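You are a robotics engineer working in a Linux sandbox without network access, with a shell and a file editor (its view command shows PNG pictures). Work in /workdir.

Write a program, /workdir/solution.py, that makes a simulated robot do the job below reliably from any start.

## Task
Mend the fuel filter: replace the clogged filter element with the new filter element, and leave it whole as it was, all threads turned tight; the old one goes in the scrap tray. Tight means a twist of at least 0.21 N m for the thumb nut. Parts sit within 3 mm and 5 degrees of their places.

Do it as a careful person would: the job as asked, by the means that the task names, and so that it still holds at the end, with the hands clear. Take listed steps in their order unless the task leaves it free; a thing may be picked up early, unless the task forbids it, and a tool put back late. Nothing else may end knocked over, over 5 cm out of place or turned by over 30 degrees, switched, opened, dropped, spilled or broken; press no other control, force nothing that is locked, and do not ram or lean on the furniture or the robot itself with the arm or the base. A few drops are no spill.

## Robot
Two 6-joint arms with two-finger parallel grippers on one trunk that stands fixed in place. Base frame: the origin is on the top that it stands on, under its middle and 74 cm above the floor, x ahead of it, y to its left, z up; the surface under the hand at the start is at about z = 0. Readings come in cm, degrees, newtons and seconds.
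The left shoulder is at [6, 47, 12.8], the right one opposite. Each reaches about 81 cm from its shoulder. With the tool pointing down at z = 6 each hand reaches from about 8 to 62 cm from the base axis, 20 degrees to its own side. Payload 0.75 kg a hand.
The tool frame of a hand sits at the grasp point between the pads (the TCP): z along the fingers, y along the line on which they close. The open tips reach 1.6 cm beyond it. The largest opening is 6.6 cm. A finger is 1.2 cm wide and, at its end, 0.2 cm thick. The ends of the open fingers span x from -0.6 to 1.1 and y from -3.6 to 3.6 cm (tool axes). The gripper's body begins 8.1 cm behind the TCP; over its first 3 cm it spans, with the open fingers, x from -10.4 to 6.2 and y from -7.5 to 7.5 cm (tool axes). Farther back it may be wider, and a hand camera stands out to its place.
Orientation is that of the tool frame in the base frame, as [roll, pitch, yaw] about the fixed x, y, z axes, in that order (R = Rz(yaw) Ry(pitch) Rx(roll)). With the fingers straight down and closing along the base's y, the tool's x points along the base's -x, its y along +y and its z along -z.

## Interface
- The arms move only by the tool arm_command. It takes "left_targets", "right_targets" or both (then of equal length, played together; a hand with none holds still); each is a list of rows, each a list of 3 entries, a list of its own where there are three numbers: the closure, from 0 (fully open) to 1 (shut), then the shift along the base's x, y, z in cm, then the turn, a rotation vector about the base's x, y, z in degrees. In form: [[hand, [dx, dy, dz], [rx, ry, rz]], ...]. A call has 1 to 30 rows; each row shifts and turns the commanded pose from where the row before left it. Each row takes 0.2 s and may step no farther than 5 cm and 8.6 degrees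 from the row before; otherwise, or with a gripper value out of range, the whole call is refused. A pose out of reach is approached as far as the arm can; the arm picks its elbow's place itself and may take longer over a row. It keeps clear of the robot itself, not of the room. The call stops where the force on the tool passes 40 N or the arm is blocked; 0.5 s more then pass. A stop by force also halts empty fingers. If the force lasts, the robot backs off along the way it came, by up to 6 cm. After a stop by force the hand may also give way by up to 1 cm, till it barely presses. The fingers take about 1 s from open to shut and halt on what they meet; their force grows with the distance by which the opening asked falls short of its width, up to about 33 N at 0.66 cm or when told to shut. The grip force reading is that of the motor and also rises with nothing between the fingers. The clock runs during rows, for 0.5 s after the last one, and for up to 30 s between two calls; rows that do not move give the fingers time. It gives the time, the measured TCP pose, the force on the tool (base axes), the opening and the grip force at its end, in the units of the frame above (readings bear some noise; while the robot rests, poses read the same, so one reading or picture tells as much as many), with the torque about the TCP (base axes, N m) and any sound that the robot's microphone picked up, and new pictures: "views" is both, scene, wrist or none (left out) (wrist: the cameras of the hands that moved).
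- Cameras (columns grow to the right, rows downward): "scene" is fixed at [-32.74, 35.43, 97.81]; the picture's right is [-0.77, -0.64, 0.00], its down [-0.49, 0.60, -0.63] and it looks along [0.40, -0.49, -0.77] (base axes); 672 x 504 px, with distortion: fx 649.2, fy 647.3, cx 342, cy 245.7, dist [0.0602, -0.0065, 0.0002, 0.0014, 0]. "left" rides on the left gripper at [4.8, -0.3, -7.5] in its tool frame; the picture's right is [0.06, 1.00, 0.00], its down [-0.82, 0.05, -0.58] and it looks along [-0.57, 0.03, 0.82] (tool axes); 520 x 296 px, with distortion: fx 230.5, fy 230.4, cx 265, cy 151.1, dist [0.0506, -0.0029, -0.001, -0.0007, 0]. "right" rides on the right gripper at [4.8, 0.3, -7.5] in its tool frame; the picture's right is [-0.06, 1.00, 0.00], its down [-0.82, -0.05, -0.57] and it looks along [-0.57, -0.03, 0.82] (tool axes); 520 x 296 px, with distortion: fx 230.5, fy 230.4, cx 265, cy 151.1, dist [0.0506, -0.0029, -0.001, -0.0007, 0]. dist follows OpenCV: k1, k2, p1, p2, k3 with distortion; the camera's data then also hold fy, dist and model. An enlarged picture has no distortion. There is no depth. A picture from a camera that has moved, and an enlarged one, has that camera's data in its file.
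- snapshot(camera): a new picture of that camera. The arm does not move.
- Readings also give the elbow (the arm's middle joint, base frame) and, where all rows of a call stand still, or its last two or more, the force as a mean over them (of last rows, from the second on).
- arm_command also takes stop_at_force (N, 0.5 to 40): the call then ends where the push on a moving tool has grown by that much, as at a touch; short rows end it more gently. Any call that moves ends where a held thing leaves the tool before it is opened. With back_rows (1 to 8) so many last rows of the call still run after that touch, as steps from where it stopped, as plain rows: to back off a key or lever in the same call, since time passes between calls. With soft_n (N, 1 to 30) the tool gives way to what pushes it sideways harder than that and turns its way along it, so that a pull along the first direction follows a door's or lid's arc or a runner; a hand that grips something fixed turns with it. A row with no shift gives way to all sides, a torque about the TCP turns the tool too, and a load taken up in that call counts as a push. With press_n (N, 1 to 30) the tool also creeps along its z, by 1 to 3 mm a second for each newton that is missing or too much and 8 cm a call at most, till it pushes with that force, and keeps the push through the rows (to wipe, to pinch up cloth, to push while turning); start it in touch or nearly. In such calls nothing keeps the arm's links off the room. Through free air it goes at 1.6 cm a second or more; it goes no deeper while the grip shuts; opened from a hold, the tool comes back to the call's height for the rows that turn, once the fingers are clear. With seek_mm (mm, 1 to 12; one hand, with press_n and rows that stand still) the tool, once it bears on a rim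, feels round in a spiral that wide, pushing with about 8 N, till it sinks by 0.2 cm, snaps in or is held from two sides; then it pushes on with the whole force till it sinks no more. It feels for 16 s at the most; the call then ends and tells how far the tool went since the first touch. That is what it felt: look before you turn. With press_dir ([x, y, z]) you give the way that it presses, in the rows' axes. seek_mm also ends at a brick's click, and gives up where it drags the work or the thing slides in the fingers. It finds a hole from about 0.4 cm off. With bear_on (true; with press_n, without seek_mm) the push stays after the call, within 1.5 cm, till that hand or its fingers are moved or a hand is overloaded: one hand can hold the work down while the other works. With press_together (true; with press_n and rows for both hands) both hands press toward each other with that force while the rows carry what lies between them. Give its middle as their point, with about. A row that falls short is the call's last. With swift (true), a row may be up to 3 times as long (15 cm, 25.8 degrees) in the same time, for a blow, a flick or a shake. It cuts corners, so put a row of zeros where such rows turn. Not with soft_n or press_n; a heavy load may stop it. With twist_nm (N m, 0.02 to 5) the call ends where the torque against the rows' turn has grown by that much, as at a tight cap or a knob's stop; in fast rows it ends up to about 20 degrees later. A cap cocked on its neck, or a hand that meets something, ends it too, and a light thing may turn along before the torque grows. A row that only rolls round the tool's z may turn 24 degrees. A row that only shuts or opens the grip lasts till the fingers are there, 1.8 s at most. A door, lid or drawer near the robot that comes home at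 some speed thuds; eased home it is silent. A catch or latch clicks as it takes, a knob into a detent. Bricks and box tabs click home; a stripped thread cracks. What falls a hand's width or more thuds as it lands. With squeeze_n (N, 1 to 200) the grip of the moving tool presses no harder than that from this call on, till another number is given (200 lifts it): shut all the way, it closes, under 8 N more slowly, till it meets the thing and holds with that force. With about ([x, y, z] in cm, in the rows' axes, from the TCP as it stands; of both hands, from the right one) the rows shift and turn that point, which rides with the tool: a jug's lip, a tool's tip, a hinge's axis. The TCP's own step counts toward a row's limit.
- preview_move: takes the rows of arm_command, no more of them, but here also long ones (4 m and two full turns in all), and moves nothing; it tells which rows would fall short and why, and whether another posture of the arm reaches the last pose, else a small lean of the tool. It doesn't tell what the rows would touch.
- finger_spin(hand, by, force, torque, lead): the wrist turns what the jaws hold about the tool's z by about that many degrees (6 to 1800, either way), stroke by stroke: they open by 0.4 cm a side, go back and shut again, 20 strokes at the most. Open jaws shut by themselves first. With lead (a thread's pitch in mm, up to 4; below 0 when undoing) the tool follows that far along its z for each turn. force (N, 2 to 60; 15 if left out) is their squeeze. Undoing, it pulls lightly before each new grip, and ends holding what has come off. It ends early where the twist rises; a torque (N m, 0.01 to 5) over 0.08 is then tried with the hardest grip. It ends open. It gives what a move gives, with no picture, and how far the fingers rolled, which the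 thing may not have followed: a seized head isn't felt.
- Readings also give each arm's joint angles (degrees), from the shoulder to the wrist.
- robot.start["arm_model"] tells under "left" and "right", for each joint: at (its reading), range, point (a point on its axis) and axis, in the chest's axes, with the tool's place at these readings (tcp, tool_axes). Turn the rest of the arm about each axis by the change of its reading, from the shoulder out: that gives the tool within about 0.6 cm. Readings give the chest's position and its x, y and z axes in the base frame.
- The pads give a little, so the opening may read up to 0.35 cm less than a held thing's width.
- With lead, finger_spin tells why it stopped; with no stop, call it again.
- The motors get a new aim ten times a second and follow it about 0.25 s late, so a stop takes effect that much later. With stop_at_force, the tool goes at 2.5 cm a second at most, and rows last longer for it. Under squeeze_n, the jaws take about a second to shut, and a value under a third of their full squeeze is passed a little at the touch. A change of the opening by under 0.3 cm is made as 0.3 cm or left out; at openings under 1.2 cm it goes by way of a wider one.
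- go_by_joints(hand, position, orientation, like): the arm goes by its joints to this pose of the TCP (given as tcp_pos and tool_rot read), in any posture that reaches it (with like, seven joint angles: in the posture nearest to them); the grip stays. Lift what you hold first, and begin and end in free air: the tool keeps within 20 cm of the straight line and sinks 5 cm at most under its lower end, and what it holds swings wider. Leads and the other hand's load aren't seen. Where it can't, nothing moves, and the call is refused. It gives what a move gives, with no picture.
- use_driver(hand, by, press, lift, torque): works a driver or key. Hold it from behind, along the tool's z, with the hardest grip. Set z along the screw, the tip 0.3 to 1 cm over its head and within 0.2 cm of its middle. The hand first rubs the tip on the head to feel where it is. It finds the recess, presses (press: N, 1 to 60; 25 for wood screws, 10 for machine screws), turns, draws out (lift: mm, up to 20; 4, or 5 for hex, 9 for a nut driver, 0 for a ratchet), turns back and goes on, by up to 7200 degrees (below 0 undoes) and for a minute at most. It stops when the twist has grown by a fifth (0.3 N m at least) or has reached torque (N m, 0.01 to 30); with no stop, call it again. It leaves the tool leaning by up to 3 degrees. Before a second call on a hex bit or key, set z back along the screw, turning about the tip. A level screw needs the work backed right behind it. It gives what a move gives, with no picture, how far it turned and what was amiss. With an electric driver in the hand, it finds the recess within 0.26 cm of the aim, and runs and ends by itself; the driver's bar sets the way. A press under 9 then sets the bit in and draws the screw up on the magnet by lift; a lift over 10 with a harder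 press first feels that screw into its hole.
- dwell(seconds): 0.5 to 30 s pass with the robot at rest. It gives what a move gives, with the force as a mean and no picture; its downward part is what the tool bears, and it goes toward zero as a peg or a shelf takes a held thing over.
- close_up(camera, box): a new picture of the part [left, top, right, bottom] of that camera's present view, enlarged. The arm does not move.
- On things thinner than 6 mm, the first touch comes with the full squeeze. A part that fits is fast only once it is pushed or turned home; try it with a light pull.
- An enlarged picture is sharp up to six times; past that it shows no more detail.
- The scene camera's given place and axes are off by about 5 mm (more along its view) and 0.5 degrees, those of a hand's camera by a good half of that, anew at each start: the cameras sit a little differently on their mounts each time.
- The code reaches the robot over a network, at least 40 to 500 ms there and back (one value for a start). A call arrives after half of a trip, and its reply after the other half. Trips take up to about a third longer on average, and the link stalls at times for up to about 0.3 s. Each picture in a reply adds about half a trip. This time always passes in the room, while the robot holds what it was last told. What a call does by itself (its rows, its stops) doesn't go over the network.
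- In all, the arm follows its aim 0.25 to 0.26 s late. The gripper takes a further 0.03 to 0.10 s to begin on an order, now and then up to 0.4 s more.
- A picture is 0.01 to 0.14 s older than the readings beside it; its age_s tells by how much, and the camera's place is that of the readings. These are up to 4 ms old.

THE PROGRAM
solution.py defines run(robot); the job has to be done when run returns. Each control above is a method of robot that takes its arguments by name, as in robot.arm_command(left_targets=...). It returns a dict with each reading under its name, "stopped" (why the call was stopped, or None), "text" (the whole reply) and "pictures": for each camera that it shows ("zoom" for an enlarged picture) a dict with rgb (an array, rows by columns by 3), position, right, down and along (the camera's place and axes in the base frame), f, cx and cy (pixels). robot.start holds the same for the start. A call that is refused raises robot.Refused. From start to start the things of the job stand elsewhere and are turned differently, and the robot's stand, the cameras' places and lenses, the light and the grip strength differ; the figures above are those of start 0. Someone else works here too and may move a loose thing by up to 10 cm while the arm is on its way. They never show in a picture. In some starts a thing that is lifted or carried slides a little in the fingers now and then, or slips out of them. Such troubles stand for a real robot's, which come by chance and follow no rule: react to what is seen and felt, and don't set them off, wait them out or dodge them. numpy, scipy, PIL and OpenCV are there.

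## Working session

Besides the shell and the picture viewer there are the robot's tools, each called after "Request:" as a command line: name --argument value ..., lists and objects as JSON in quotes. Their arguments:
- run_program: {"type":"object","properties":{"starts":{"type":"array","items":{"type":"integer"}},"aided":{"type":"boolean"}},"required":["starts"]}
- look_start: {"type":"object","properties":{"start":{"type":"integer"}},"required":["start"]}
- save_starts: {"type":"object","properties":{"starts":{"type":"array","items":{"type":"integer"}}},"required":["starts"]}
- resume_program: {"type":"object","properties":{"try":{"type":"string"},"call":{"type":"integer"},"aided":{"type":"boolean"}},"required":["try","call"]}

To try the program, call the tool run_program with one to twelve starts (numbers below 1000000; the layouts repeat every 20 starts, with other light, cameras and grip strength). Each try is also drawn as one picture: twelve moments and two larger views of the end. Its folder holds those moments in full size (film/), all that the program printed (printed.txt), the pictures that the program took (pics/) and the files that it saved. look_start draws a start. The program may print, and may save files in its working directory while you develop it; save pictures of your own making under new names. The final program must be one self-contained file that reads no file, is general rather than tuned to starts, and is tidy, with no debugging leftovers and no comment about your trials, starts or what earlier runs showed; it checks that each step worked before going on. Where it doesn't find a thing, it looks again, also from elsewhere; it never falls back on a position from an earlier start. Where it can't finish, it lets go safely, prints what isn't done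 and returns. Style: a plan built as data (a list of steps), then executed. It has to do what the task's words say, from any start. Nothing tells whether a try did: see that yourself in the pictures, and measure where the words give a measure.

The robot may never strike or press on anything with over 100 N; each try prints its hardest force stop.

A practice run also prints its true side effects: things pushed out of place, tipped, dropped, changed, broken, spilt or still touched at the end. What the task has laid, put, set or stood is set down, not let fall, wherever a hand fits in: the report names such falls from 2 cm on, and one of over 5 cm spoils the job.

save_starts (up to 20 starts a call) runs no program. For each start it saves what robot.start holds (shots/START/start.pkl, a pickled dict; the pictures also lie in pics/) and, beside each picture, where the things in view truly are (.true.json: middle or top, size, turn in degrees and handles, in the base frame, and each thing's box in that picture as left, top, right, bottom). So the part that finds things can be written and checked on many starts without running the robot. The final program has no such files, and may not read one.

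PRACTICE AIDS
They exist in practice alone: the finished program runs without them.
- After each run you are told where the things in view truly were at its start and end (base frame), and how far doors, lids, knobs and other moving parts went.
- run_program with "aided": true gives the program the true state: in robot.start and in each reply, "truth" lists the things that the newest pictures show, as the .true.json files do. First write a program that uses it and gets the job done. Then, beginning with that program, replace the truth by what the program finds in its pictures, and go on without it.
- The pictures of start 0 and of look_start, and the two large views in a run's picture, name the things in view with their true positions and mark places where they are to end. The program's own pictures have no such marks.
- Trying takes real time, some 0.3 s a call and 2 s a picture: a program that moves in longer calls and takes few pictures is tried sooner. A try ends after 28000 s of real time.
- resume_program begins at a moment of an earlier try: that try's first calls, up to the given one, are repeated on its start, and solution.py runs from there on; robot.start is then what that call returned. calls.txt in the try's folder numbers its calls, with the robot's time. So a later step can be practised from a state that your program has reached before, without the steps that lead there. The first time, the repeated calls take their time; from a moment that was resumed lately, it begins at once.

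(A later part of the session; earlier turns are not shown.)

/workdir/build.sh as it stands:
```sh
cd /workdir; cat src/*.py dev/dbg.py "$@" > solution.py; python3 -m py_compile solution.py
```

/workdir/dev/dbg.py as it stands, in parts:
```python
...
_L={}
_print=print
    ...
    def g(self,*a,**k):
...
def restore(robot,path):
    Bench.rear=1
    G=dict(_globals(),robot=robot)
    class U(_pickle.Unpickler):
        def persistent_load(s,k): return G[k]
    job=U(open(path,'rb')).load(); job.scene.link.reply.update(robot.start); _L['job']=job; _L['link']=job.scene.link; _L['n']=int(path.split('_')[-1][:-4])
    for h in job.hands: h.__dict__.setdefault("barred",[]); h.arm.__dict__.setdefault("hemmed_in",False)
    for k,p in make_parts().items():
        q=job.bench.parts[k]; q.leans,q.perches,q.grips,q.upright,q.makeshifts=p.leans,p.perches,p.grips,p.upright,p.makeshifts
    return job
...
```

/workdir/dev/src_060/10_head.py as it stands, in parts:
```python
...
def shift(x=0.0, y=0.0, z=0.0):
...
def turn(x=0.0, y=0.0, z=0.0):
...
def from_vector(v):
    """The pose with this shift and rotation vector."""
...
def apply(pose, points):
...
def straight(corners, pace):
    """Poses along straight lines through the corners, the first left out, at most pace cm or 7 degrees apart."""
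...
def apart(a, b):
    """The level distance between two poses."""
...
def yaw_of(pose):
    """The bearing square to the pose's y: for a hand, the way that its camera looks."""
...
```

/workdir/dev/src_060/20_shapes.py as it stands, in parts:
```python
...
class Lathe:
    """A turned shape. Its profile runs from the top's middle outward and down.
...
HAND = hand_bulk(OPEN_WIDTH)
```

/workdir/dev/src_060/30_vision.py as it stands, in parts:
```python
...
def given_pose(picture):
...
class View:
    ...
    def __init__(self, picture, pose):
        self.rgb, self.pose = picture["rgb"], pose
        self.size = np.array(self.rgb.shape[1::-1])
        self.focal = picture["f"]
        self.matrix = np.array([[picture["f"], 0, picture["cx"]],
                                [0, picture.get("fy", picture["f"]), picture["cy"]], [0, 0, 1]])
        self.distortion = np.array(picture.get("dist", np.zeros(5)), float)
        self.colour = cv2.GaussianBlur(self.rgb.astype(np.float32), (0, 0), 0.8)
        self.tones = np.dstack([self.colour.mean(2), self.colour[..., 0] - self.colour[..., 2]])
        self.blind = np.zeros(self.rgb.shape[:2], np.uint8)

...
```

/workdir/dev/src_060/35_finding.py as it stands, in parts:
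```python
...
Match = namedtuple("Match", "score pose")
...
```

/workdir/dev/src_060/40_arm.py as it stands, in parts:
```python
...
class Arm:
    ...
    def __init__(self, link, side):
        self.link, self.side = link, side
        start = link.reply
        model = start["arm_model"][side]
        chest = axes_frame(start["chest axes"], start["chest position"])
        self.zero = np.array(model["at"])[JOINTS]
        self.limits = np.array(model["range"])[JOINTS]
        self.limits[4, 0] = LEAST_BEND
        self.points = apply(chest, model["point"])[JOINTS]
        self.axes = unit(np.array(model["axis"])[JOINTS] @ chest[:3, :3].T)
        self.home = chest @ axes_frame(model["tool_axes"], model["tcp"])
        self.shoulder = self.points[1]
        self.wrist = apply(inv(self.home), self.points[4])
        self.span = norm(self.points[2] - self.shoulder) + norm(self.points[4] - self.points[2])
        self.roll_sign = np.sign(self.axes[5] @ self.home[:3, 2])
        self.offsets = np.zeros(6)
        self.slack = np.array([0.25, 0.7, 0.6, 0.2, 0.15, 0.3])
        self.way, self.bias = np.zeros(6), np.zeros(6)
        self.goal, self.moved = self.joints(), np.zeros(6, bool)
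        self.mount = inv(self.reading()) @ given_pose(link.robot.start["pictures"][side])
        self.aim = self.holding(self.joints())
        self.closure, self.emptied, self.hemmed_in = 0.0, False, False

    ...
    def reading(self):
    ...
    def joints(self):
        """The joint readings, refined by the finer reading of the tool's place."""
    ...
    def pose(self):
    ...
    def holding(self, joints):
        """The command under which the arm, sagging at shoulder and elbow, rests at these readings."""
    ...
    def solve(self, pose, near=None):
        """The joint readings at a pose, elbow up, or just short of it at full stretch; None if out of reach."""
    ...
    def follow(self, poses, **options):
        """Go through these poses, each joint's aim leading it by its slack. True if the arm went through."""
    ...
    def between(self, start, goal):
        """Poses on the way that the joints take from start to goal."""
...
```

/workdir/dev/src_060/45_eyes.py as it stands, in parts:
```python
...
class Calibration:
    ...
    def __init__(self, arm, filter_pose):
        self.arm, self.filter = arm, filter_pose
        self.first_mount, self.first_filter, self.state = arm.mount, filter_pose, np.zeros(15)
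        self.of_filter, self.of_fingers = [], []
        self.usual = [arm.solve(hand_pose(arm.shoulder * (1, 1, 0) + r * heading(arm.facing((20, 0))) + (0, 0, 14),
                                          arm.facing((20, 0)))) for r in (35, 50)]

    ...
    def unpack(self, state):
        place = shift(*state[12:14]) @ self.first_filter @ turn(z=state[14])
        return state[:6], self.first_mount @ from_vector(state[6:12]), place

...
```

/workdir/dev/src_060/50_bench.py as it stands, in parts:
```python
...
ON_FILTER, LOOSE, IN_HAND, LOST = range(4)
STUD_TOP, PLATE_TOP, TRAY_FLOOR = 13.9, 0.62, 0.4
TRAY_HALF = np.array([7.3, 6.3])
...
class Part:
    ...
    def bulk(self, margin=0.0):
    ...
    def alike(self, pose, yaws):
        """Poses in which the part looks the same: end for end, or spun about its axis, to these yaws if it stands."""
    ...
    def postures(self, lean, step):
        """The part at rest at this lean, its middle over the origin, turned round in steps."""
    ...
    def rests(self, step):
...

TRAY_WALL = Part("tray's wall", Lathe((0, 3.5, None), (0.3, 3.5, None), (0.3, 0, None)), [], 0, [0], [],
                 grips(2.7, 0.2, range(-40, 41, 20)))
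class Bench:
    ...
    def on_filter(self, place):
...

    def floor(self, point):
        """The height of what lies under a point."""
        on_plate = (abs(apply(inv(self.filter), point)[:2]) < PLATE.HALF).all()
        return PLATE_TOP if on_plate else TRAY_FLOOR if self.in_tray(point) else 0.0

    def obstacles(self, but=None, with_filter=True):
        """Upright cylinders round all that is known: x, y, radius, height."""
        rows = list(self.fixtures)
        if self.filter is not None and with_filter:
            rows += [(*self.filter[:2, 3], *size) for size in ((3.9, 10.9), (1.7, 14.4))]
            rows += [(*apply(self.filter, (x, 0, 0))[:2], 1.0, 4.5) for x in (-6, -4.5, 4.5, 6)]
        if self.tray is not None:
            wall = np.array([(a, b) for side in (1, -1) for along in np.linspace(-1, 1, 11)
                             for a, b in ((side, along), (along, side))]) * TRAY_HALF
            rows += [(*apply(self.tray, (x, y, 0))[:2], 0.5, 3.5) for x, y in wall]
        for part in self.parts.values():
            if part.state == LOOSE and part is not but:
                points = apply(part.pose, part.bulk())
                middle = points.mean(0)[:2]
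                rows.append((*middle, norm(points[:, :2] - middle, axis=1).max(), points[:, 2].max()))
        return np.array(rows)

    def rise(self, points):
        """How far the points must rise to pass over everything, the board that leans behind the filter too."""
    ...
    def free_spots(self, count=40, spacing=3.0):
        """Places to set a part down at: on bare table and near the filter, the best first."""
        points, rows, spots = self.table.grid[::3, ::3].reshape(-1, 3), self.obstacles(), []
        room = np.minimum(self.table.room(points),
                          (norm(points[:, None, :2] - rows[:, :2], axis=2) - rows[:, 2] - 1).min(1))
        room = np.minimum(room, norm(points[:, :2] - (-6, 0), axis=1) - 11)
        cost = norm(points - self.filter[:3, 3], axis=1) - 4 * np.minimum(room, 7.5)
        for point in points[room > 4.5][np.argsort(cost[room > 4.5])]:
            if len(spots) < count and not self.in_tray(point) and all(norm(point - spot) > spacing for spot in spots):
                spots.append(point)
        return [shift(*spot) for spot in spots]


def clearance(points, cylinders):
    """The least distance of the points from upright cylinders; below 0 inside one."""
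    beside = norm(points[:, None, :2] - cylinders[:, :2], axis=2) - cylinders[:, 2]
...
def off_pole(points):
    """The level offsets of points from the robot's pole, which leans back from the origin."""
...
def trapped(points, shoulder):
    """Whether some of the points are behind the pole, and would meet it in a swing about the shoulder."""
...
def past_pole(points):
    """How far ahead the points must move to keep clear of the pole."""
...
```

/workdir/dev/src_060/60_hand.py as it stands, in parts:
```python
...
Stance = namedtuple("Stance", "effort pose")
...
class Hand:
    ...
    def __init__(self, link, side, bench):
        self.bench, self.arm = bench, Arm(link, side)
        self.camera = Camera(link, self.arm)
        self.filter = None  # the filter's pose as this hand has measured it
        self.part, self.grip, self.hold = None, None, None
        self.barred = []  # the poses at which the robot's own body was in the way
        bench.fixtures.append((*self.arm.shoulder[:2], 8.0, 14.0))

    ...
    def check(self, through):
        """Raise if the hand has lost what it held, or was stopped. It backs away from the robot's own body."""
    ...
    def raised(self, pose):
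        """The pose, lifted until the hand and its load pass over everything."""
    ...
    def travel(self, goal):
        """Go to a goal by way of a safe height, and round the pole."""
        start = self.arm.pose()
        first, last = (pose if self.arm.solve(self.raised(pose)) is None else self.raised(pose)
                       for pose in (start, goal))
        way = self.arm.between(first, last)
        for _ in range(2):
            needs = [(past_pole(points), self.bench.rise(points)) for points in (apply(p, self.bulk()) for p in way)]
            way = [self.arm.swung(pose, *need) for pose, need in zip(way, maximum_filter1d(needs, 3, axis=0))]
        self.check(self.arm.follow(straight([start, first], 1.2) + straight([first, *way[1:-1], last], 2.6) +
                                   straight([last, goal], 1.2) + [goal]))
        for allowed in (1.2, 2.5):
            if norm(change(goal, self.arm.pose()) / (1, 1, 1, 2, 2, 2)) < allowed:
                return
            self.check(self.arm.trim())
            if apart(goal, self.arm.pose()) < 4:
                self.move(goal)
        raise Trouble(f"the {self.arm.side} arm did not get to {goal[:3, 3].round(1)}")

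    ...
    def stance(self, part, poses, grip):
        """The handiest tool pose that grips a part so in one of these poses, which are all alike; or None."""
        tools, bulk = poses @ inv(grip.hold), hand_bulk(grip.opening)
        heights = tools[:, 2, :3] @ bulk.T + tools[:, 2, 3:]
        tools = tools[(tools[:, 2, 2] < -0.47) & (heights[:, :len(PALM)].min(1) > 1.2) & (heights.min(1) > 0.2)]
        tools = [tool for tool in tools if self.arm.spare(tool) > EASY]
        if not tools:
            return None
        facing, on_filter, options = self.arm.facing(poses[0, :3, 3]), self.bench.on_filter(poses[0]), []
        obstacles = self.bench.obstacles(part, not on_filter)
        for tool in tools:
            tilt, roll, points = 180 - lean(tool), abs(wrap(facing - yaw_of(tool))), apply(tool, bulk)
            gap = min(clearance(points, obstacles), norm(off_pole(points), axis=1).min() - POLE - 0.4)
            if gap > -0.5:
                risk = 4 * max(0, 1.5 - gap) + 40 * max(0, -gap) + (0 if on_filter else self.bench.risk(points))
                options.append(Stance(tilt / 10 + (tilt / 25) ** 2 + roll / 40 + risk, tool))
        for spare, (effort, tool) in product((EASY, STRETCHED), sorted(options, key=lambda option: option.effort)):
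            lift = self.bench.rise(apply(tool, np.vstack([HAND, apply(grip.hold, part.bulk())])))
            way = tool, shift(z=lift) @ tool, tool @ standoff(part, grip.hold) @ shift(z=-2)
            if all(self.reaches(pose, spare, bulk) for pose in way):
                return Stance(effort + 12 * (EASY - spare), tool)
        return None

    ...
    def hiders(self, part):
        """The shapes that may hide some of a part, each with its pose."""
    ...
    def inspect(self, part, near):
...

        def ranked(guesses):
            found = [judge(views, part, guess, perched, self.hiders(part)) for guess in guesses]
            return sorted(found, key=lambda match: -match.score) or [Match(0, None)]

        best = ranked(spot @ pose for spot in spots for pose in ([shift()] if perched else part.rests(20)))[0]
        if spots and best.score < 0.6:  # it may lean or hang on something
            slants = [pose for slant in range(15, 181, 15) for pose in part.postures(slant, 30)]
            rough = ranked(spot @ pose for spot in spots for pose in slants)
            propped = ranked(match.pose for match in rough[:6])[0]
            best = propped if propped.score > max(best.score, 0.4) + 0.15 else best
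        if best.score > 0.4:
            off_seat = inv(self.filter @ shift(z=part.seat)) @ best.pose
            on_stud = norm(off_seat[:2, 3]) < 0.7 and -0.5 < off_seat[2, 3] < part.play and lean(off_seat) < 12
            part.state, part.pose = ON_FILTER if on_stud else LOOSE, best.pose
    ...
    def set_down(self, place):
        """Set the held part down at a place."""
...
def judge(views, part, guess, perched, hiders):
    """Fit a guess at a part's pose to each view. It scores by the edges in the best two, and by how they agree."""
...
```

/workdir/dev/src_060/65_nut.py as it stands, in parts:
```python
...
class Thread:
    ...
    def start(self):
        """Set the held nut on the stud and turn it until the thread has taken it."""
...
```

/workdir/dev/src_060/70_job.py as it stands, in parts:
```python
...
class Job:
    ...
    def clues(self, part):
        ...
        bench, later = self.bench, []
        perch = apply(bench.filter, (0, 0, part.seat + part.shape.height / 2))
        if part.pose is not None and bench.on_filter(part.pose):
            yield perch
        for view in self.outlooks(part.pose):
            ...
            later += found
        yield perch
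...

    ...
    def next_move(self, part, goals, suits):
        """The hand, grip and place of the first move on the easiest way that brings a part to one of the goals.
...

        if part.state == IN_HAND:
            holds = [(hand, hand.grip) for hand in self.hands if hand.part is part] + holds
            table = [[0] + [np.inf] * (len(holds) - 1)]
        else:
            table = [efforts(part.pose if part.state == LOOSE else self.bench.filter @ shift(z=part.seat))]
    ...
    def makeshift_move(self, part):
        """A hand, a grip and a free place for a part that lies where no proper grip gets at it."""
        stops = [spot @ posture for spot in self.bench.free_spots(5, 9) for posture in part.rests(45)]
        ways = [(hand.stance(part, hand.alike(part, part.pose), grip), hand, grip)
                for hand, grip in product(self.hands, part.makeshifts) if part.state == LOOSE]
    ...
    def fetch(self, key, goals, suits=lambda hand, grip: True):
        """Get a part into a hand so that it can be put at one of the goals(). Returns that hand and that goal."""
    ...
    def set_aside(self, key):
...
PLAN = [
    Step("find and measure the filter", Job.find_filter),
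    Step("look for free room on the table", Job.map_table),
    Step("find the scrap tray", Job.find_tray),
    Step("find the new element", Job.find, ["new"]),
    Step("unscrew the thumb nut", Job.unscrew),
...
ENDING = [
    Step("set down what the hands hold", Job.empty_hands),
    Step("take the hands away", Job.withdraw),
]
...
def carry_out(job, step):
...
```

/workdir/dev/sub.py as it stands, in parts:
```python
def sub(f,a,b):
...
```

View /workdir/runs/061_start3108/film.png

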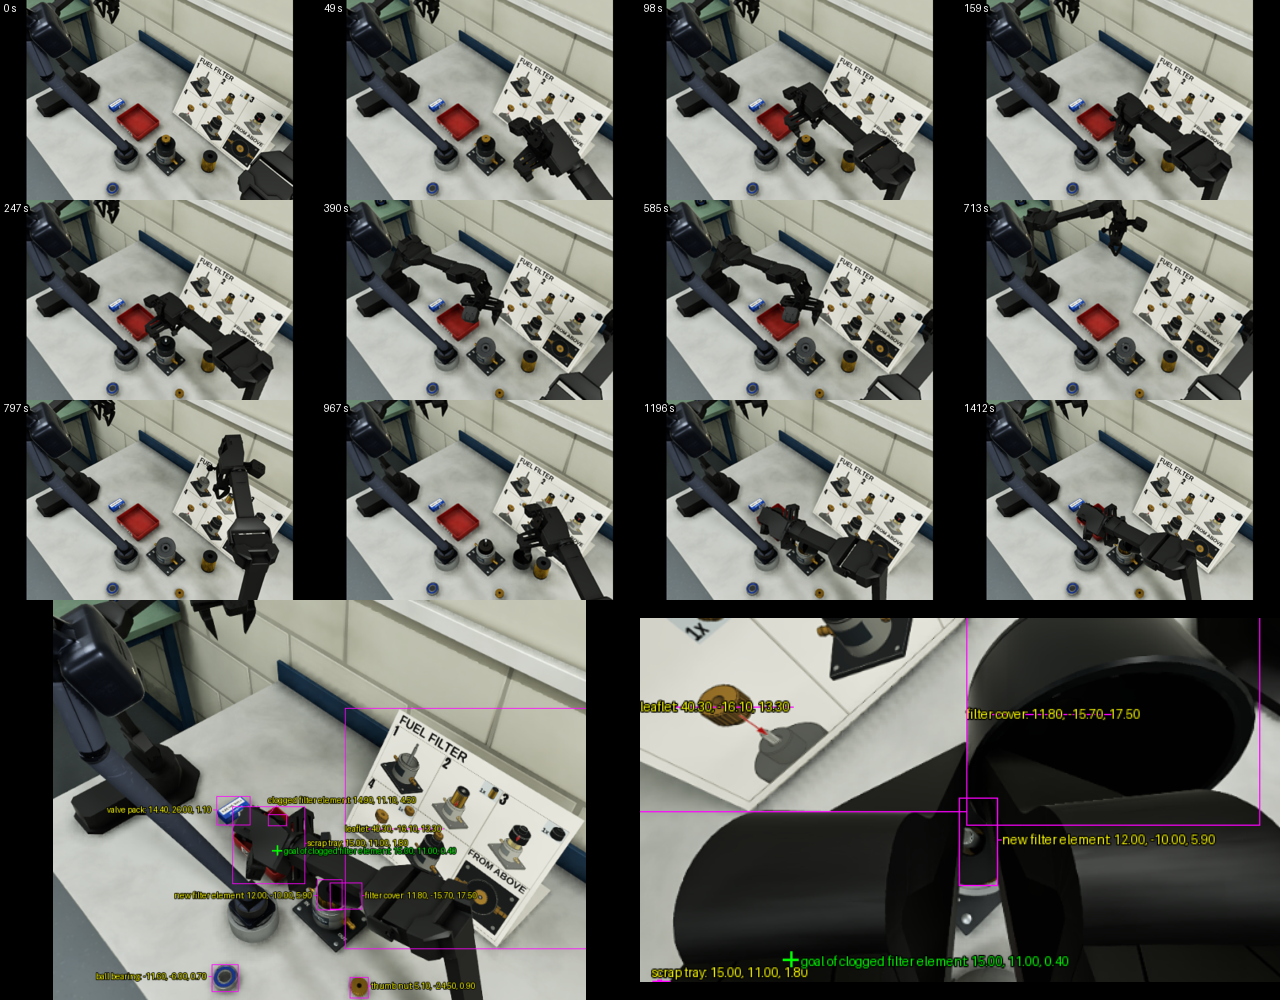

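```bash
cd /workdir && cat dev/feas.py; cat > dev/t21.py <<'P'
exec(open('/workdir/dev/feas.py').read().split("if __name__")[0])
job=restore(Rb,'runs/061_start3108/state_578.pkl'); b=job.bench; h=job.hands[1]; p=h.part
_print(b.filter[:3,3],[s[:2,3] for s in b.free_spots(5,9)])
hand,grip,place=job.next_move(p,[b.filter@shift(z=p.seat)],lambda h,g:0<=g.tilt<=30)
st=h.stance(p,h.alike(p,place),grip); _print(place[:3,3],st.effort,st.pose.round(2),'trapped',trapped(apply(st.pose,HAND),h.arm.shoulder),'wrist',apply(st.pose,h.arm.wrist),h.arm.solve(st.pose))
_print('now',h.arm.pose().round(2),h.arm.joints(),apply(h.arm.pose(),h.arm.wrist))
for q in h.arm.between(h.raised(h.arm.pose()),h.raised(st.pose))[::3]:
    pts=apply(q,h.bulk()); _print(q[:3,3],apply(q,h.arm.wrist),round(past_pole(pts),1),round(b.rise(pts),1),norm(off_pole(pts),axis=1).min().round(1))
P
python3 dev/t21.py
```

```text
# feas.py state.pkl key lean [n] : where a first grip exists
import glob,json,pickle,os,sys,time
os.chdir('/tmp'); exec(''.join(open(f).read() for f in sorted(glob.glob('/workdir/src/*.py'))+['/workdir/dev/dbg.py'])); os.chdir('/workdir'); print=_print
class Rb: start={}; Refused=Exception
def cases(job,key,leans,n,seed=0):
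    rng=np.random.default_rng(seed); b=job.bench; p=b.parts[key]; p.state=LOST; F=b.filter[:3,3]; ob=b.obstacles(); out=[]
    while len(out)<n:
        spot=F+(-4,0,0)+rng.normal(0,14,3)*(1,1,0); l=leans[rng.integers(len(leans))]
        pose=shift(*spot[:2],b.floor(spot))@turn(z=rng.uniform(0,360))@p.postures(l,360)[0]
        pts=apply(pose,np.vstack([Lathe.spun(c,np.arange(12)*np.pi/6) for c in p.shape.corners]))
        if clearance(pts,ob)<0.05 or spot[0]<F[0]-27 or spot[0]>F[0]+15 or len({b.floor(x) for x in pts})>1: continue
        out.append((spot,l,pose))
    return out
if __name__=='__main__':
  for path in sys.argv[2:]:
    job=restore(Rb,path); b=job.bench; line=path.split('/')[1]
    for key,leans in (('nut',[90]),('cover',[90]),('new',[90])):
        p=b.parts[key]; st=p.state,p.pose; R=[]
        for spot,l,pose in cases(job,key,leans,int(sys.argv[1])):
            p.state,p.pose=LOOSE,pose
            R.append(min([s.effort for h in job.hands for A in [h.alike(p,pose)] for g in p.grips for s in [h.stance(p,A,g.hold)] if s],default=np.inf))
        p.state,p.pose=st; R=np.array(R); line+=f' | {key}{leans[0]:.0f} {np.isinf(R).mean():.2f} {((R>15)&~np.isinf(R)).mean():.2f}'
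    print(line,flush=True)
[11.38 -9.71  0.  ] [array([  0. , -16.5]), array([22.5, -7.5]), array([ 12. , -22.5]), array([-12., -18.]), array([ 15. , -31.5])]
[-14.9 -18.    3.7] 10.35559327433402 [[  0.64   0.     0.77 -14.99]
 [  0.    -1.     0.   -14.5 ]
 [  0.77   0.    -0.64   4.47]
 [  0.     0.     0.     1.  ]] trapped True wrist [-30.3  -14.5   17.31] [137.92  37.    84.72 -30.46  96.39 -35.19]
now [[  0.5   -0.65   0.57  11.21]
 [ -0.51  -0.75  -0.42 -11.3 ]
 [  0.7   -0.08  -0.71  19.71]
 [  0.     0.     0.     1.  ]] [ 97.78  17.45  83.83 -32.21 108.15 -42.1 ] [-0.22 -2.95 33.8 ]
[ 11.21 -11.3   20.24] [-0.22 -2.96 34.33] 0.5 0.0 4.1
[  5.64 -10.29  19.07] [-7.02 -3.42 32.91] 6.7 0.0 0.7
[ -0.1  -10.19  17.86] [-13.8   -5.    31.44] 13.2 0.0 0.3
[ -5.84 -11.03  16.62] [-20.35  -7.68  29.92] 19.8 0.0 3.2
[-11.43 -12.81  15.34] [-26.51 -11.44  28.37] 16.6 0.0 7.5
```

```bash
cd /workdir && cat dev/sub.py && python3 - <<'P'
exec(open('dev/sub.py').read())
sub('src/30_vision.py',"self.tones = np.dstack([self.colour.mean(2), self.colour[..., 0] - self.colour[..., 2]])","self.tones = np.dstack([self.colour.max(2), self.colour[..., 0] - self.colour[..., 2]])")
sub('src/60_hand.py','''        def ranked(guesses):
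            found = [judge(views, part, guess, perched, self.hiders(part)) for guess in guesses]
            return sorted(found, key=lambda match: -match.score) or [Match(0, None)]

        best = ranked(spot @ pose for spot in spots for pose in ([shift()] if perched else part.rests(20)))[0]
        if spots and best.score < 0.6:  # it may lean or hang on something
            slants = [pose for slant in range(15, 181, 15) for pose in part.postures(slant, 30)]
            rough = ranked(spot @ pose for spot in spots for pose in slants)
            propped = ranked(match.pose for match in rough[:6])[0]
            best = propped if propped.score > max(best.score, 0.4) + 0.15 else best
''','''        def ranked(guesses):
            found = [judge(views, part, guess, perched, self.hiders(part)) for guess in guesses]
            return sorted(found, key=lambda match: -match.score)

        def best_of(postures):
            rough = ranked(spot @ posture for spot in spots for posture in postures)
            return ranked(match.pose for match in rough[:6])[0] if spots else Match(0, None)

        best = best_of([shift()] if perched else part.rests(20))
        if best.score < 0.6:  # it may lean or hang on something
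            propped = best_of([pose for slant in range(15, 181, 15) for pose in part.postures(slant, 30)])
            best = propped if propped.score > max(best.score, 0.4) + 0.15 else best
''')
sub('src/60_hand.py','''        self.check(self.arm.follow(straight([start, first], 1.2) + straight([first, *way[1:-1], last], 2.6) +
                                   straight([last, goal], 1.2) + [goal]))
''','''        through = self.arm.follow(straight([start, first], 1.2) + straight([first, *way[1:-1], last], 2.6) +
                                  straight([last, goal], 1.2) + [goal])
        if self.arm.hemmed_in:
            self.barred.append(goal)
        self.check(through)
''')
sub('src/60_hand.py','''                options.append(Stance(tilt / 10 + (tilt / 25) ** 2 + roll / 40 + risk, tool))
''','''                risk += 20 * trapped(points, self.arm.shoulder)
                options.append(Stance(tilt / 10 + (tilt / 25) ** 2 + roll / 40 + risk, tool))
''')
sub('src/60_hand.py',"self.barred = []  # the poses at which the robot's own body was in the way","self.barred = []  # the poses from which the robot's own body has kept the hand")
sub('src/40_arm.py',"        self.mount = inv(self.reading()) @ given_pose(link.robot.start[\"pictures\"][side])","        self.mount = self.given_mount = inv(self.reading()) @ given_pose(link.robot.start[\"pictures\"][side])")
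sub('src/45_eyes.py','''        self.first_mount, self.first_filter, self.state = arm.mount, filter_pose, np.zeros(15)
''','''        self.first_filter, self.state = filter_pose, np.zeros(15)
''')
sub('src/45_eyes.py',"self.first_mount @ from_vector(state[6:12])","self.arm.given_mount @ from_vector(state[6:12])")
sub('src/70_job.py',"        if part.pose is not None and bench.on_filter(part.pose):\n            yield perch","        if part.pose is not None and apart(part.pose, bench.filter) < 12:\n            yield perch")
sub('src/70_job.py','''        stops = [spot @ posture for spot in self.bench.free_spots(5, 9) for posture in part.rests(45)]
        ways =''','''        stops = self.bench.resting_places(part)
        ways =''')
sub('src/70_job.py','''            if part.state == IN_HAND:
                self.set_aside(key)
''','''            if part.state == IN_HAND:
                hand, place = self.fetch(key, lambda: self.bench.resting_places(part))
                hand.set_down(place)
''')
sub('src/50_bench.py','''        return [shift(*spot) for spot in spots]
''','''        return [shift(*spot) for spot in spots]

    def resting_places(self, part):
        return [spot @ posture for spot in self.free_spots(5, 9) for posture in part.rests(45)]
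''')
P
sed -i 's/for h in job.hands: h.__dict__.setdefault("barred",\[\]);/for h in job.hands: h.arm.__dict__.setdefault("given_mount",h.arm.mount); h.__dict__.setdefault("barred",[]);/' dev/dbg.py; python3 dev/t21.py
```

```text
def sub(f,a,b):
    f='/workdir/'+f; s=open(f).read(); assert s.count(a)==1,(f,s.count(a),a); open(f,'w').write(s.replace(a,b))
[11.38 -9.71  0.  ] [array([  0. , -16.5]), array([22.5, -7.5]), array([ 12. , -22.5]), array([-12., -18.]), array([ 15. , -31.5])]
[ 12.1 -31.5   3.7] 11.788166441491235 [[  0.64   0.     0.77  12.01]
 [  0.    -1.     0.   -28.  ]
 [  0.77   0.    -0.64   4.47]
 [  0.     0.     0.     1.  ]] trapped False wrist [ -3.3  -28.    17.31] [115.81  -1.64 150.59 -47.18  65.67 -30.31]
now [[  0.5   -0.65   0.57  11.21]
 [ -0.51  -0.75  -0.42 -11.3 ]
 [  0.7   -0.08  -0.71  19.71]
 [  0.     0.     0.     1.  ]] [ 97.78  17.45  83.83 -32.21 108.15 -42.1 ] [-0.22 -2.95 33.8 ]
[ 11.21 -11.3   20.24] [-0.22 -2.96 34.33] 0.5 0.0 4.1
[ 10.54 -14.38  20.05] [-2.15 -7.44 33.82] 0.0 0.0 5.6
[ 10.29 -17.69  19.41] [ -3.46 -12.32  32.87] 0.0 0.0 7.2
[ 10.45 -21.12  18.27] [ -4.09 -17.46  31.46] 0.0 0.0 12.2
[ 11.04 -24.59  16.63] [ -4.03 -22.74  29.61] 0.0 0.0 17.6
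[ 12.01 -28.    14.47] [ -3.3  -28.    27.31] 0.0 0.0 21.5
```

```bash
cd /workdir && cat > dev/t22.py <<'P'
def run(robot):
    job=restore(robot,'/workdir/runs/061_start3103/state_163.pkl') if _os.path.exists('/workdir/runs/061_start3103/state_163.pkl') else None
    _L['n']=214
    for h in job.hands: h.arm.aim=h.arm.holding(h.arm.joints()); h.arm.closure=0.0
    p=job.bench.parts['old']; p.state,p.pose=LOST,shift(26,3,8)
    for step in PLAN[7:9]+ENDING: carry_out(job,step)
P
./build.sh dev/t22.py; sed -n 210,216p runs/061_start3103/calls.txt; sed -n 132,141p runs/061_start3103/log.txt | cut -c1-160
```

```text
210 446.9 s arm_command
211 448.6 s arm_command
212 455.4 s arm_command
213 459.2 s arm_command
214 460.5 s arm_command
215 463.1 s arm_command
216 463.5 s snapshot
[431s #198]   travel right [ 25.53 -16.83  15.62] tilt 20 j6 3 err [-0.19 -0.05 -0.32 -0.04  0.22 -0.14]
[436s #200]   settle [-0.04 -0.05 -0.04 -0.24  0.14 -0.18] F [0.3 1.2 0.4]
[447s #210]   advance -> None n 10 end [ 0.01  0.02 -0.08] Fz [1, 1, 0, 0, 0, 1, 1, 1, 0, 1] Fxy [ 1.  -0.6]
[447s #210]   settle [ 0.01  0.02 -0.08 -0.09  0.21  0.08] F [ 1.  -0.6  0.9]
[449s #211]  closed clogged element 5.21 31.4
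[459s #213] SOUND heard thud
[459s #213] DROP clogged element [29.15  2.04 15.91] lean 0 to 90 filter [ 26.87 -14.76]
[460s #214]  released clogged element 3 [29.15  2.04 15.91] lean 0 to 90
[460s #214] PRINT put the clogged element in the scrap tray: the clogged element slipped out of the fingers
[463s #215]   travel right [25.38 -2.86 22.  ] tilt 0 j6 3 err [-0.17  0.24  0.18  0.06 -0.41 -0.03]
```

Request:
resume_program --try "061_start3103" --call 214 --aided true

```text
start 3103: the program ran to its end; ended at 776 s after 157 calls; force stops 0; side effects: ws scrap was pushed out of place; picture: runs/062_start3103/film.png
truly, at the start (base frame, cm): new filter element middle [12.7, -10.9, 4.1], turned 139.0 degrees; filter cover middle [27.0, -15.0, 9.7], turned -90.0 degrees; thumb nut middle [27.0, -15.0, 13.5], turned -90.0 degrees; scrap top [30.0, 6.0, 0.4], turned -90.0 degrees; leaflet middle [45.0, -26.3, 13.3], turned -92.0 degrees; valve pack middle [29.4, 21.0, 1.1], turned 180.0 degrees
truly, at the end (base frame, cm): new filter element middle [27.0, -15.0, 5.9], turned 41.0 degrees; filter cover middle [15.1, -25.8, 2.9], turned -80.0 degrees; thumb nut middle [23.9, -30.4, 0.9], turned -100.0 degrees; clogged filter element middle [29.1, 6.5, 3.1], turned -90.0 degrees; scrap top [29.8, 10.0, 0.4], turned 0.0 degrees; leaflet middle [45.0, -26.3, 13.3], turned -92.0 degrees; valve pack middle [29.4, 21.0, 1.1], turned 180.0 degrees
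```

```bash
cd /workdir; ls runs | tail -3; sed 's/  */ /g' runs/062_start3103/log.txt | grep -v -E "settle|cal f" | cut -c1-200 | head -90
```

```text
061_start3110
061_start3111
062_start3103
[460s #214] ===== put the clogged element in the scrap tray
[463s #215] travel right [25.64 -2.84 22. ] tilt 0 j6 3 err [-0.21 0.27 0.08 0.07 -0.14 0.26]
[463s #216] matches [(0.67, [29.4, 6.3]), (0.5, [34.8, 6.3]), (0.36, [33.0, 0.6])]
[466s #217] travel right [25.38 -2.86 22. ] tilt 0 j6 3 err [-0.08 0.37 -0.57 -0.27 0.05 -0.12]
[466s #218] matches [(0.66, [29.4, 6.3]), (0.49, [34.8, 6.3]), (0.37, [33.0, 0.6])]
[466s #218] tray [29.4 6.3 0. ] 90.0 [[30.0, 6.0, 0.4], -90.0]
[470s #219] travel right [22.29 -6.29 22. ] tilt 0 j6 3 err [-0.12 0.49 -0.54 -0.32 0.06 0.3 ]
[470s #220] matches [(0.86, [26.1, 3.1]), (0.57, [26.1, 7.2]), (0.48, [20.8, 9.6])]
[476s #221] travel right [16.17 5.91 20.16] tilt 10 j6 92 err [-0.2 0.31 0.29 0.95 -0.07 0.39]
[481s #223] travel right [22.97 -1.24 20.7 ] tilt 0 j6 3 err [-0.25 0.2 -0.61 -0.6 0.17 0.06]
[486s #225] travel right [32.79 -0.25 20.16] tilt 10 j6 -87 err [-0.01 0.47 0.15 0.7 -0.76 0.3 ]
[486s #226] judge [26.04 6.87 3.1 ] lean 92 to 91 score 0.52 [0.49, 0.53, 0.53]
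[486s #226] judge [27.17 6.49 5.15] lean 47 to 62 score 0.3 [0.18, 0.25, 0.37]
[486s #226] judge [26.98 8.58 5.15] lean 134 to 117 score 0.27 [0.15, 0.28, 0.37]
[486s #226] inspected clogged element [26.1 7.2 2.7] True [26.04 6.87 3.1 ] lean 92 to 91 true [26.4, 6.6, 3.0] tilt 90 yaw 180.0
[515s #227] travel right [25.38 -2.86 22. ] tilt 0 j6 2 err [-0.26 0.15 -0.53 -0.78 0.29 0.47]
[515s #228] matches [(0.66, [29.4, 6.3]), (0.49, [34.8, 6.3]), (0.36, [33.0, 0.6])]
[518s #229] travel right [25.38 -2.86 22. ] tilt 0 j6 3 err [-0.23 0.36 -0.71 -0.14 0.11 0.4 ]
[518s #230] matches [(0.66, [29.4, 6.3]), (0.49, [34.8, 6.3]), (0.36, [33.0, 0.6])]
[518s #230] tray [29.4 6.3 0. ] 90.0 [[30.0, 6.0, 0.4], -90.0]
[518s #230] next move clogged element left grip tilt -90 w 5.3 to [29.4 6.3 3.1] lean 90 to 180 goal cpu 8.6
[535s #231] travel right [ 28.02 -46.99 32. ] tilt 0 j6 3 err [-0.3 0.25 -0.29 0.07 0.11 0.06]
[545s #234] travel left [22.3 -1.24 22.9 ] tilt 20 j6 0 err [-0.07 -0.11 0.2 -0.53 0.04 0.24]
[549s #236] travel left [23.86 -5.02 20.76] tilt 20 j6 0 err [-0.03 -0.01 0. 0.03 0.18 0.02]
[555s #239] travel left [28.16 -9.11 18.15] tilt 30 j6 -73 err [-0.09 -0.07 0.21 -0.17 -0.03 0.29]
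[562s #241] travel left [ 22.73 -10.77 18.15] tilt 30 j6 75 err [-0.17 0.09 -0.3 0.18 0.03 -0.09]
[566s #243] travel left [ 26.05 -11.58 17.72] tilt 30 j6 1 err [-0.03 -0.02 0. -0.05 0.18 0.01]
[566s #245] calibrated left [ 27.37 -15.43 0. ] -269.73 true [15.1, -25.8, 2.9]
[566s #245] next move clogged element left grip tilt -90 w 5.3 to [29.4 6.3 3.1] lean 90 to 180 goal cpu 8.7
[582s #247] travel left [26.02 9.79 10.92] tilt 2 j6 -28 err [-0.22 0.11 -0.3 0.38 0.43 -0.13]
[585s #249] measure clogged element 2.5 True (0.54, [0.58, -0.35, 0.44, 2.15, 0.02, -0.44]) [26.62 6.53 3.54] lean 92 to 90 true [26.4, 6.6, 3.0] tilt 90 yaw 180.0
[591s #254] measure clogged element 0.8 True (0.6, [-0.02, 0.06, 0.22, 1.77, 0.0, 0.15]) [26.61 6.59 3.76] lean 92 to 90 true [26.4, 6.6, 3.0] tilt 90 yaw 180.0
[604s #265] advance -> None n 11 end [ 0.16 -0.18 0.26] Fz [2, 0, 0, 2, 1, 1, 2, 1, 1, 0, 0] Fxy [-1.2 3.1]
[604s #266] measure clogged element 0.6 True (0.63, [-0.01, 0.01, -0.19, 1.43, 0.01, 0.22]) [26.6 6.6 3.57] lean 92 to 90 true [26.4, 6.6, 3.0] tilt 90 yaw 180.0
[617s #272] closed clogged element 5.43 32.3
[626s #274] travel left [26.7 6.3 10. ] tilt 0 j6 64 err [ 0.07 0.14 -0.1 -0.12 -0.21 0.01]
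[630s #276] TRUTH moved scrap [30. 6. 0.4] -> [30. 10.5 5.5] tilt None
[630s #276] TRUTH moved scrap tray [30. 6. 1.8] -> [30. 10.5 6.8] tilt 1
[630s #276] hold clogged element [0.58, 0.31, 0.55] d [-0.23 0.16 0.53 0. -0.15 -0.13] [29.73 6.67 8.08] lean 90 to 180 true [29.4, 6.9, 8.0] tilt 89 yaw -89.0
[652s #294] advance -> -0.13 n 13 end [ 0.01 -0.02 -0.13] Fz [-1, 0, -1, -2, -1, -2, 0, -1, -2, -1, -1, 1, 8] Fxy [-0.1 0.8]
[654s #296] released clogged element 1 [29.4 6.32 2.99] lean 90 to 180
[660s #298] travel left [24.41 14.97 22. ] tilt 0 j6 1 err [-0.05 0.13 0.27 0.29 -0.1 -0.02]
[660s #299] TRUTH moved clogged filter element [29.4 6.9 8. ] -> [29.1 6.5 3.1] tilt 90
[660s #299] TRUTH moved scrap [30. 10.5 5.5] -> [29.8 10. 0.4] tilt None
[660s #299] TRUTH moved scrap tray [30. 10.5 6.8] -> [29.8 10. 1.8] tilt 0
[660s #299] matches [(0.65, [30.0, 9.9]), (0.44, [30.9, 13.8]), (0.41, [34.8, 9.6])]
[664s #300] travel left [24.57 18.3 22. ] tilt 0 j6 0 err [ 0.1 0.06 0.22 -0.14 -0.26 -0.19]
[664s #301] matches [(0.59, [29.7, 9.6]), (0.52, [30.3, 13.8]), (0.38, [34.8, 13.2])]
[664s #301] tray [29.7 9.6 0. ] 0.0 [[29.8, 10.0, 0.4], 0.0]
[664s #302] measure clogged element 2.0 True (0.64, [0.14, -0.07, 0.08, -0.0, 1.05, -0.82]) [29.54 6.25 3.18] lean 90 to 179 true [29.1, 6.5, 3.1] tilt 90 yaw -90.0
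[664s #302] ===== put the new element in
[664s #302] next move new element right grip tilt 0 w 5.3 to [ 27.37 -15.43 5.9 ] lean 0 to 0 goal cpu 0.8
[672s #303] travel left [27.98 47.01 32. ] tilt 0 j6 1 err [-0.02 0.24 -0.09 0.2 0.61 0.42]
[680s #305] travel right [ 12.44 -10.72 13.4 ] tilt 0 j6 -72 err [-0.15 0.39 -0.15 0.06 -0.04 0.26]
[684s #307] measure new element 2.5 True (0.88, [-0.07, 0.0, 0.13, -0.23, -0.23, -0.01]) [ 12.38 -10.67 4.23] lean 0 to -95 true [12.7, -10.9, 4.1] tilt 0 yaw 139.0
[688s #311] measure new element 0.8 True (0.95, [-0.03, -0.01, 0.01, -0.1, -0.12, -0.01]) [ 12.35 -10.68 4.24] lean 0 to -95 true [12.7, -10.9, 4.1] tilt 0 yaw 139.0
[698s #319] advance -> None n 8 end [-0.05 -0.02 0.05] Fz [1, 1, 1, 0, 0, 1, 1, 1] Fxy [0.2 0.5]
[698s #320] measure new element 0.6 True (0.91, [-0.06, 0.01, 0.07, 0.01, -0.0, -0.0]) [ 12.29 -10.66 4.3 ] lean 0 to -95 true [12.7, -10.9, 4.1] tilt 0 yaw 139.0
[701s #321] closed new element 5.13 32.2
[712s #323] travel right [ 26.87 -14.76 23.9 ] tilt 0 j6 3 err [-0.09 -0.2 0.08 -0.09 0.4 -0.39]
[716s #325] hold new element [0.88, 0.67, 0.88] d [-0.05 0.01 0.25 0.15 1.09 -0. ] [ 26.72 -14.95 19.87] lean 1 to 40 true [26.9, -15.1, 19.8] tilt 1 yaw 41.0
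[760s #363] advance -> 0.07 n 34 end [-0.04 -0.03 0.07] Fz [0, 0, 1, 0, 0, 0, 1, 1, 1, 1, 0, 0, 0, 0, 1, 0, 0, 0, 1, 0, 0, 0, 0, 0, 0, 0, 0, 0, 0, 2, 0, 0, 4, 8] Fxy [-2.8 0.2]
[762s #365] released new element 0 [ 26.8 -14.8 5.97] lean 0 to -99
[767s #367] travel right [ 24.15 -18.95 21. ] tilt 0 j6 3 err [-0.01 0.07 0.3 0.35 -0.37 0.07]
[767s #368] TRUTH moved new filter element [ 26.9 -15.1 19.8] -> [ 27. -15. 5.9] tilt 0
[767s #368] seated new element True [(0.91, [0.03, 0.09, -0.05, -0.23, 0.24, -0.04]), (0.64, [-0.05, -0.12, 0.03, 1.34, -1.25, 0.0])] true [27.0, -15.0, 5.9] tilt 0 yaw 41.0
[767s #368] ===== set down what the hands hold
[767s #368] ===== take the hands away
[776s #371] travel right [ 28.02 -46.99 32. ] tilt 0 j6 3 err [-0.15 -0.14 0.26 -0.17 -0.35 -0.34]
```

View /workdir/runs/062_start3103/film.png

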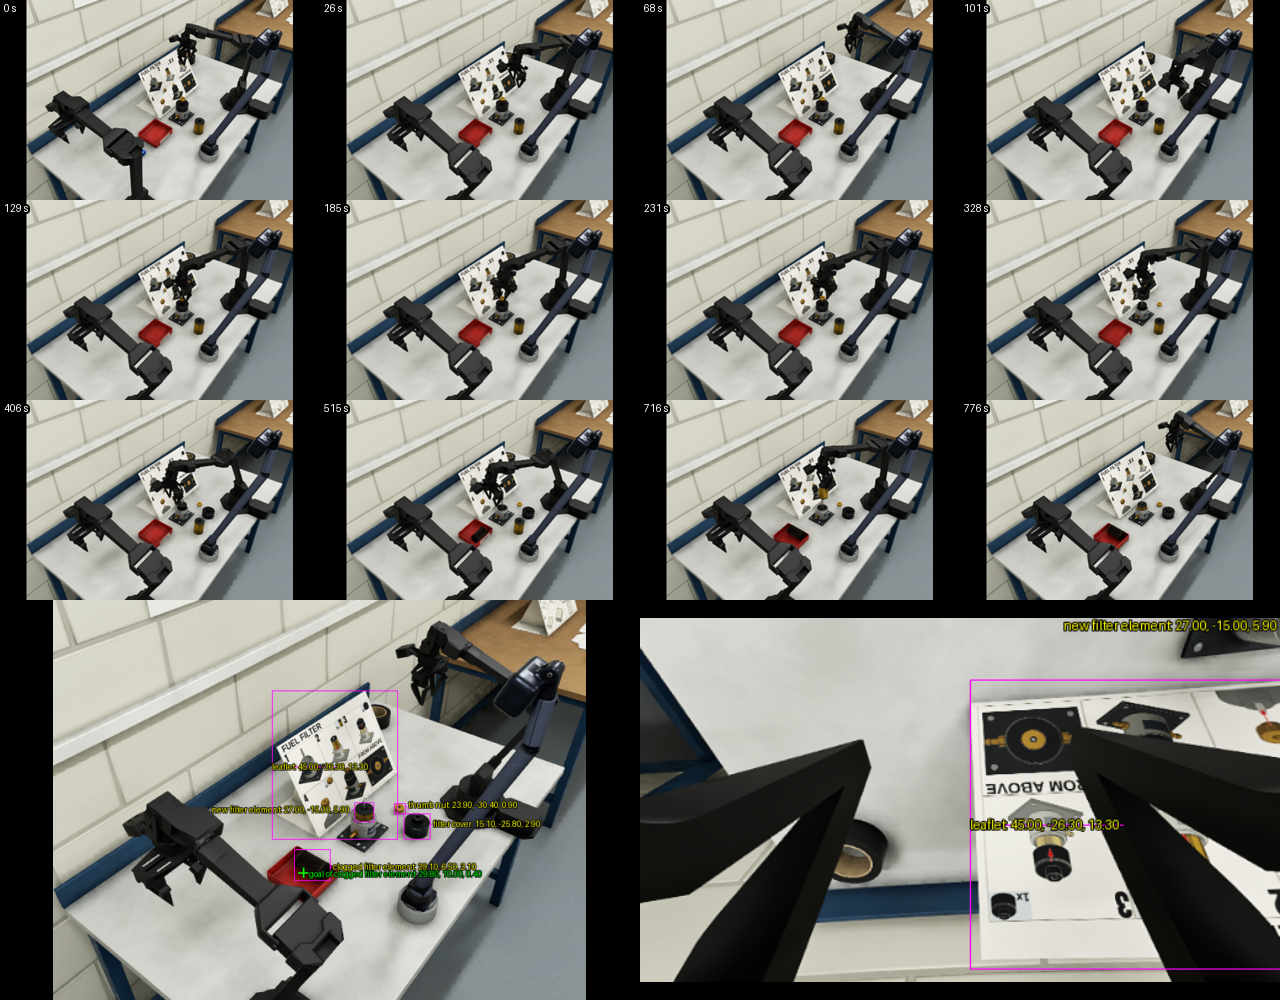

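```bash
cd /workdir && python3 - <<'P'
exec(open('dev/sub.py').read())
sub('src/50_bench.py','''    def floor(self, point):
''','''    def fenced(self, points):
        """Whether the tray's wall stands between some of the points."""
        if self.tray is None:
            return False
        low = apply(inv(self.tray), points[points[:, 2] < TRAY_TOP + 0.3])
        beyond = (abs(low[:, :2]) - TRAY_HALF).max(1)
        return (beyond < 0).any() and (beyond > 0).any()

    def floor(self, point):
''')
sub('src/50_bench.py',"STUD_TOP, PLATE_TOP, TRAY_FLOOR = 13.9, 0.62, 0.4","STUD_TOP, PLATE_TOP, TRAY_FLOOR, TRAY_TOP = 13.9, 0.62, 0.4, 3.5")
sub('src/50_bench.py',"0.5, 3.5) for x, y in wall]","0.5, TRAY_TOP) for x, y in wall]")
sub('src/50_bench.py','''Lathe((0, 3.5, None), (0.3, 3.5, None), (0.3, 0, None)), [], 0, [0], [],''','''Lathe((0, TRAY_TOP, None), (0.3, TRAY_TOP, None), (0.3, 0, None)), [], 0, [0], [],''')
sub('src/60_hand.py','''            if gap > -0.5:
''','''            if gap > -0.5 and (part is TRAY_WALL or not self.bench.fenced(points)):
''')
P
./build.sh dev/t22.py
cat > dev/t23.py <<'P'
exec(open('/workdir/dev/feas.py').read().split("if __name__")[0])
job=restore(Rb,'runs/061_start3103/state_163.pkl'); b=job.bench; p=b.parts['old']
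_print(b.tray[:3,3],yaw_of(b.tray))
for x,y,yaw in ((26.04,6.87,91),(26.3,6.87,91),(25.8,6.87,91),(32.8,6.3,90),(29.4,10.7,0),(29.4,1.9,0),(26.3,3.5,90),(27,4,45),(20.2,6,90),(29,-3.9,0)):
    p.state,p.pose=LOOSE,shift(x,y,b.floor(np.array([x,y,0])))@turn(z=yaw)@p.postures(90,360)[0]
    S=sorted(((s.effort,h.arm.side,g.tilt,s.pose) for h in job.hands for A in [h.alike(p,p.pose)] for g in p.grips for s in [h.stance(p,A,g)] if s),key=lambda r:r[0])
    _print(x,y,yaw,len(S),[(round(float(e),1),s,t,'roll',round(float(np.degrees(np.arcsin(q[2,1]))))) for e,s,t,q in S[:2]])
P
python3 dev/t23.py
```

```text
[29.7  6.3  0. ] 90.0
26.04 6.87 91 11 [(20.8, 'left', 90, 'roll', -27), (21.1, 'left', -90, 'roll', -27)]
26.3 6.87 91 11 [(21.1, 'left', -90, 'roll', -27), (21.4, 'left', 90, 'roll', -27)]
25.8 6.87 91 14 [(20.5, 'left', -90, 'roll', 27), (20.8, 'left', 90, 'roll', -27)]
32.8 6.3 90 9 [(22.1, 'right', -90, 'roll', -27), (22.2, 'left', 90, 'roll', 27)]
29.4 10.7 0 12 [(19.8, 'left', -90, 'roll', 27), (20.1, 'right', -90, 'roll', 27)]
29.4 1.9 0 6 [(19.7, 'left', -90, 'roll', -27), (20.3, 'left', -80, 'roll', -27)]
26.3 3.5 90 7 [(21.9, 'left', -90, 'roll', -27), (22.3, 'left', -80, 'roll', -27)]
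27 4 45 12 [(14.5, 'left', -90, 'roll', 0), (15.4, 'left', -80, 'roll', 0)]
20.2 6 90 4 [(11.1, 'right', -90, 'roll', -27), (11.1, 'left', 90, 'roll', 27)]
29 -3.9 0 0 []
```

Request:
resume_program --try "061_start3103" --call 214 --aided true

```text
start 3103: the program ran to its end; ended at 835 s after 200 calls; force stops 0; side effects: none; picture: runs/063_start3103/film.png
truly, at the start (base frame, cm): new filter element middle [12.7, -10.9, 4.1], turned 139.0 degrees; filter cover middle [27.0, -15.0, 9.7], turned -90.0 degrees; thumb nut middle [27.0, -15.0, 13.5], turned -90.0 degrees; scrap top [30.0, 6.0, 0.4], turned -90.0 degrees; leaflet middle [45.0, -26.3, 13.3], turned -92.0 degrees; valve pack middle [29.4, 21.0, 1.1], turned 180.0 degrees
truly, at the end (base frame, cm): new filter element middle [27.1, -15.0, 5.9], turned 41.0 degrees; filter cover middle [15.1, -25.8, 2.9], turned -80.0 degrees; thumb nut middle [23.9, -30.4, 0.9], turned -100.0 degrees; clogged filter element middle [30.1, 6.1, 3.1], turned 0.0 degrees; scrap top [29.8, 6.0, 0.4], turned -90.0 degrees; leaflet middle [45.0, -26.3, 13.3], turned -92.0 degrees; valve pack middle [29.4, 21.0, 1.1], turned 180.0 degrees
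put the clogged element in the scrap tray: the clogged element slipped out of the fingers
```

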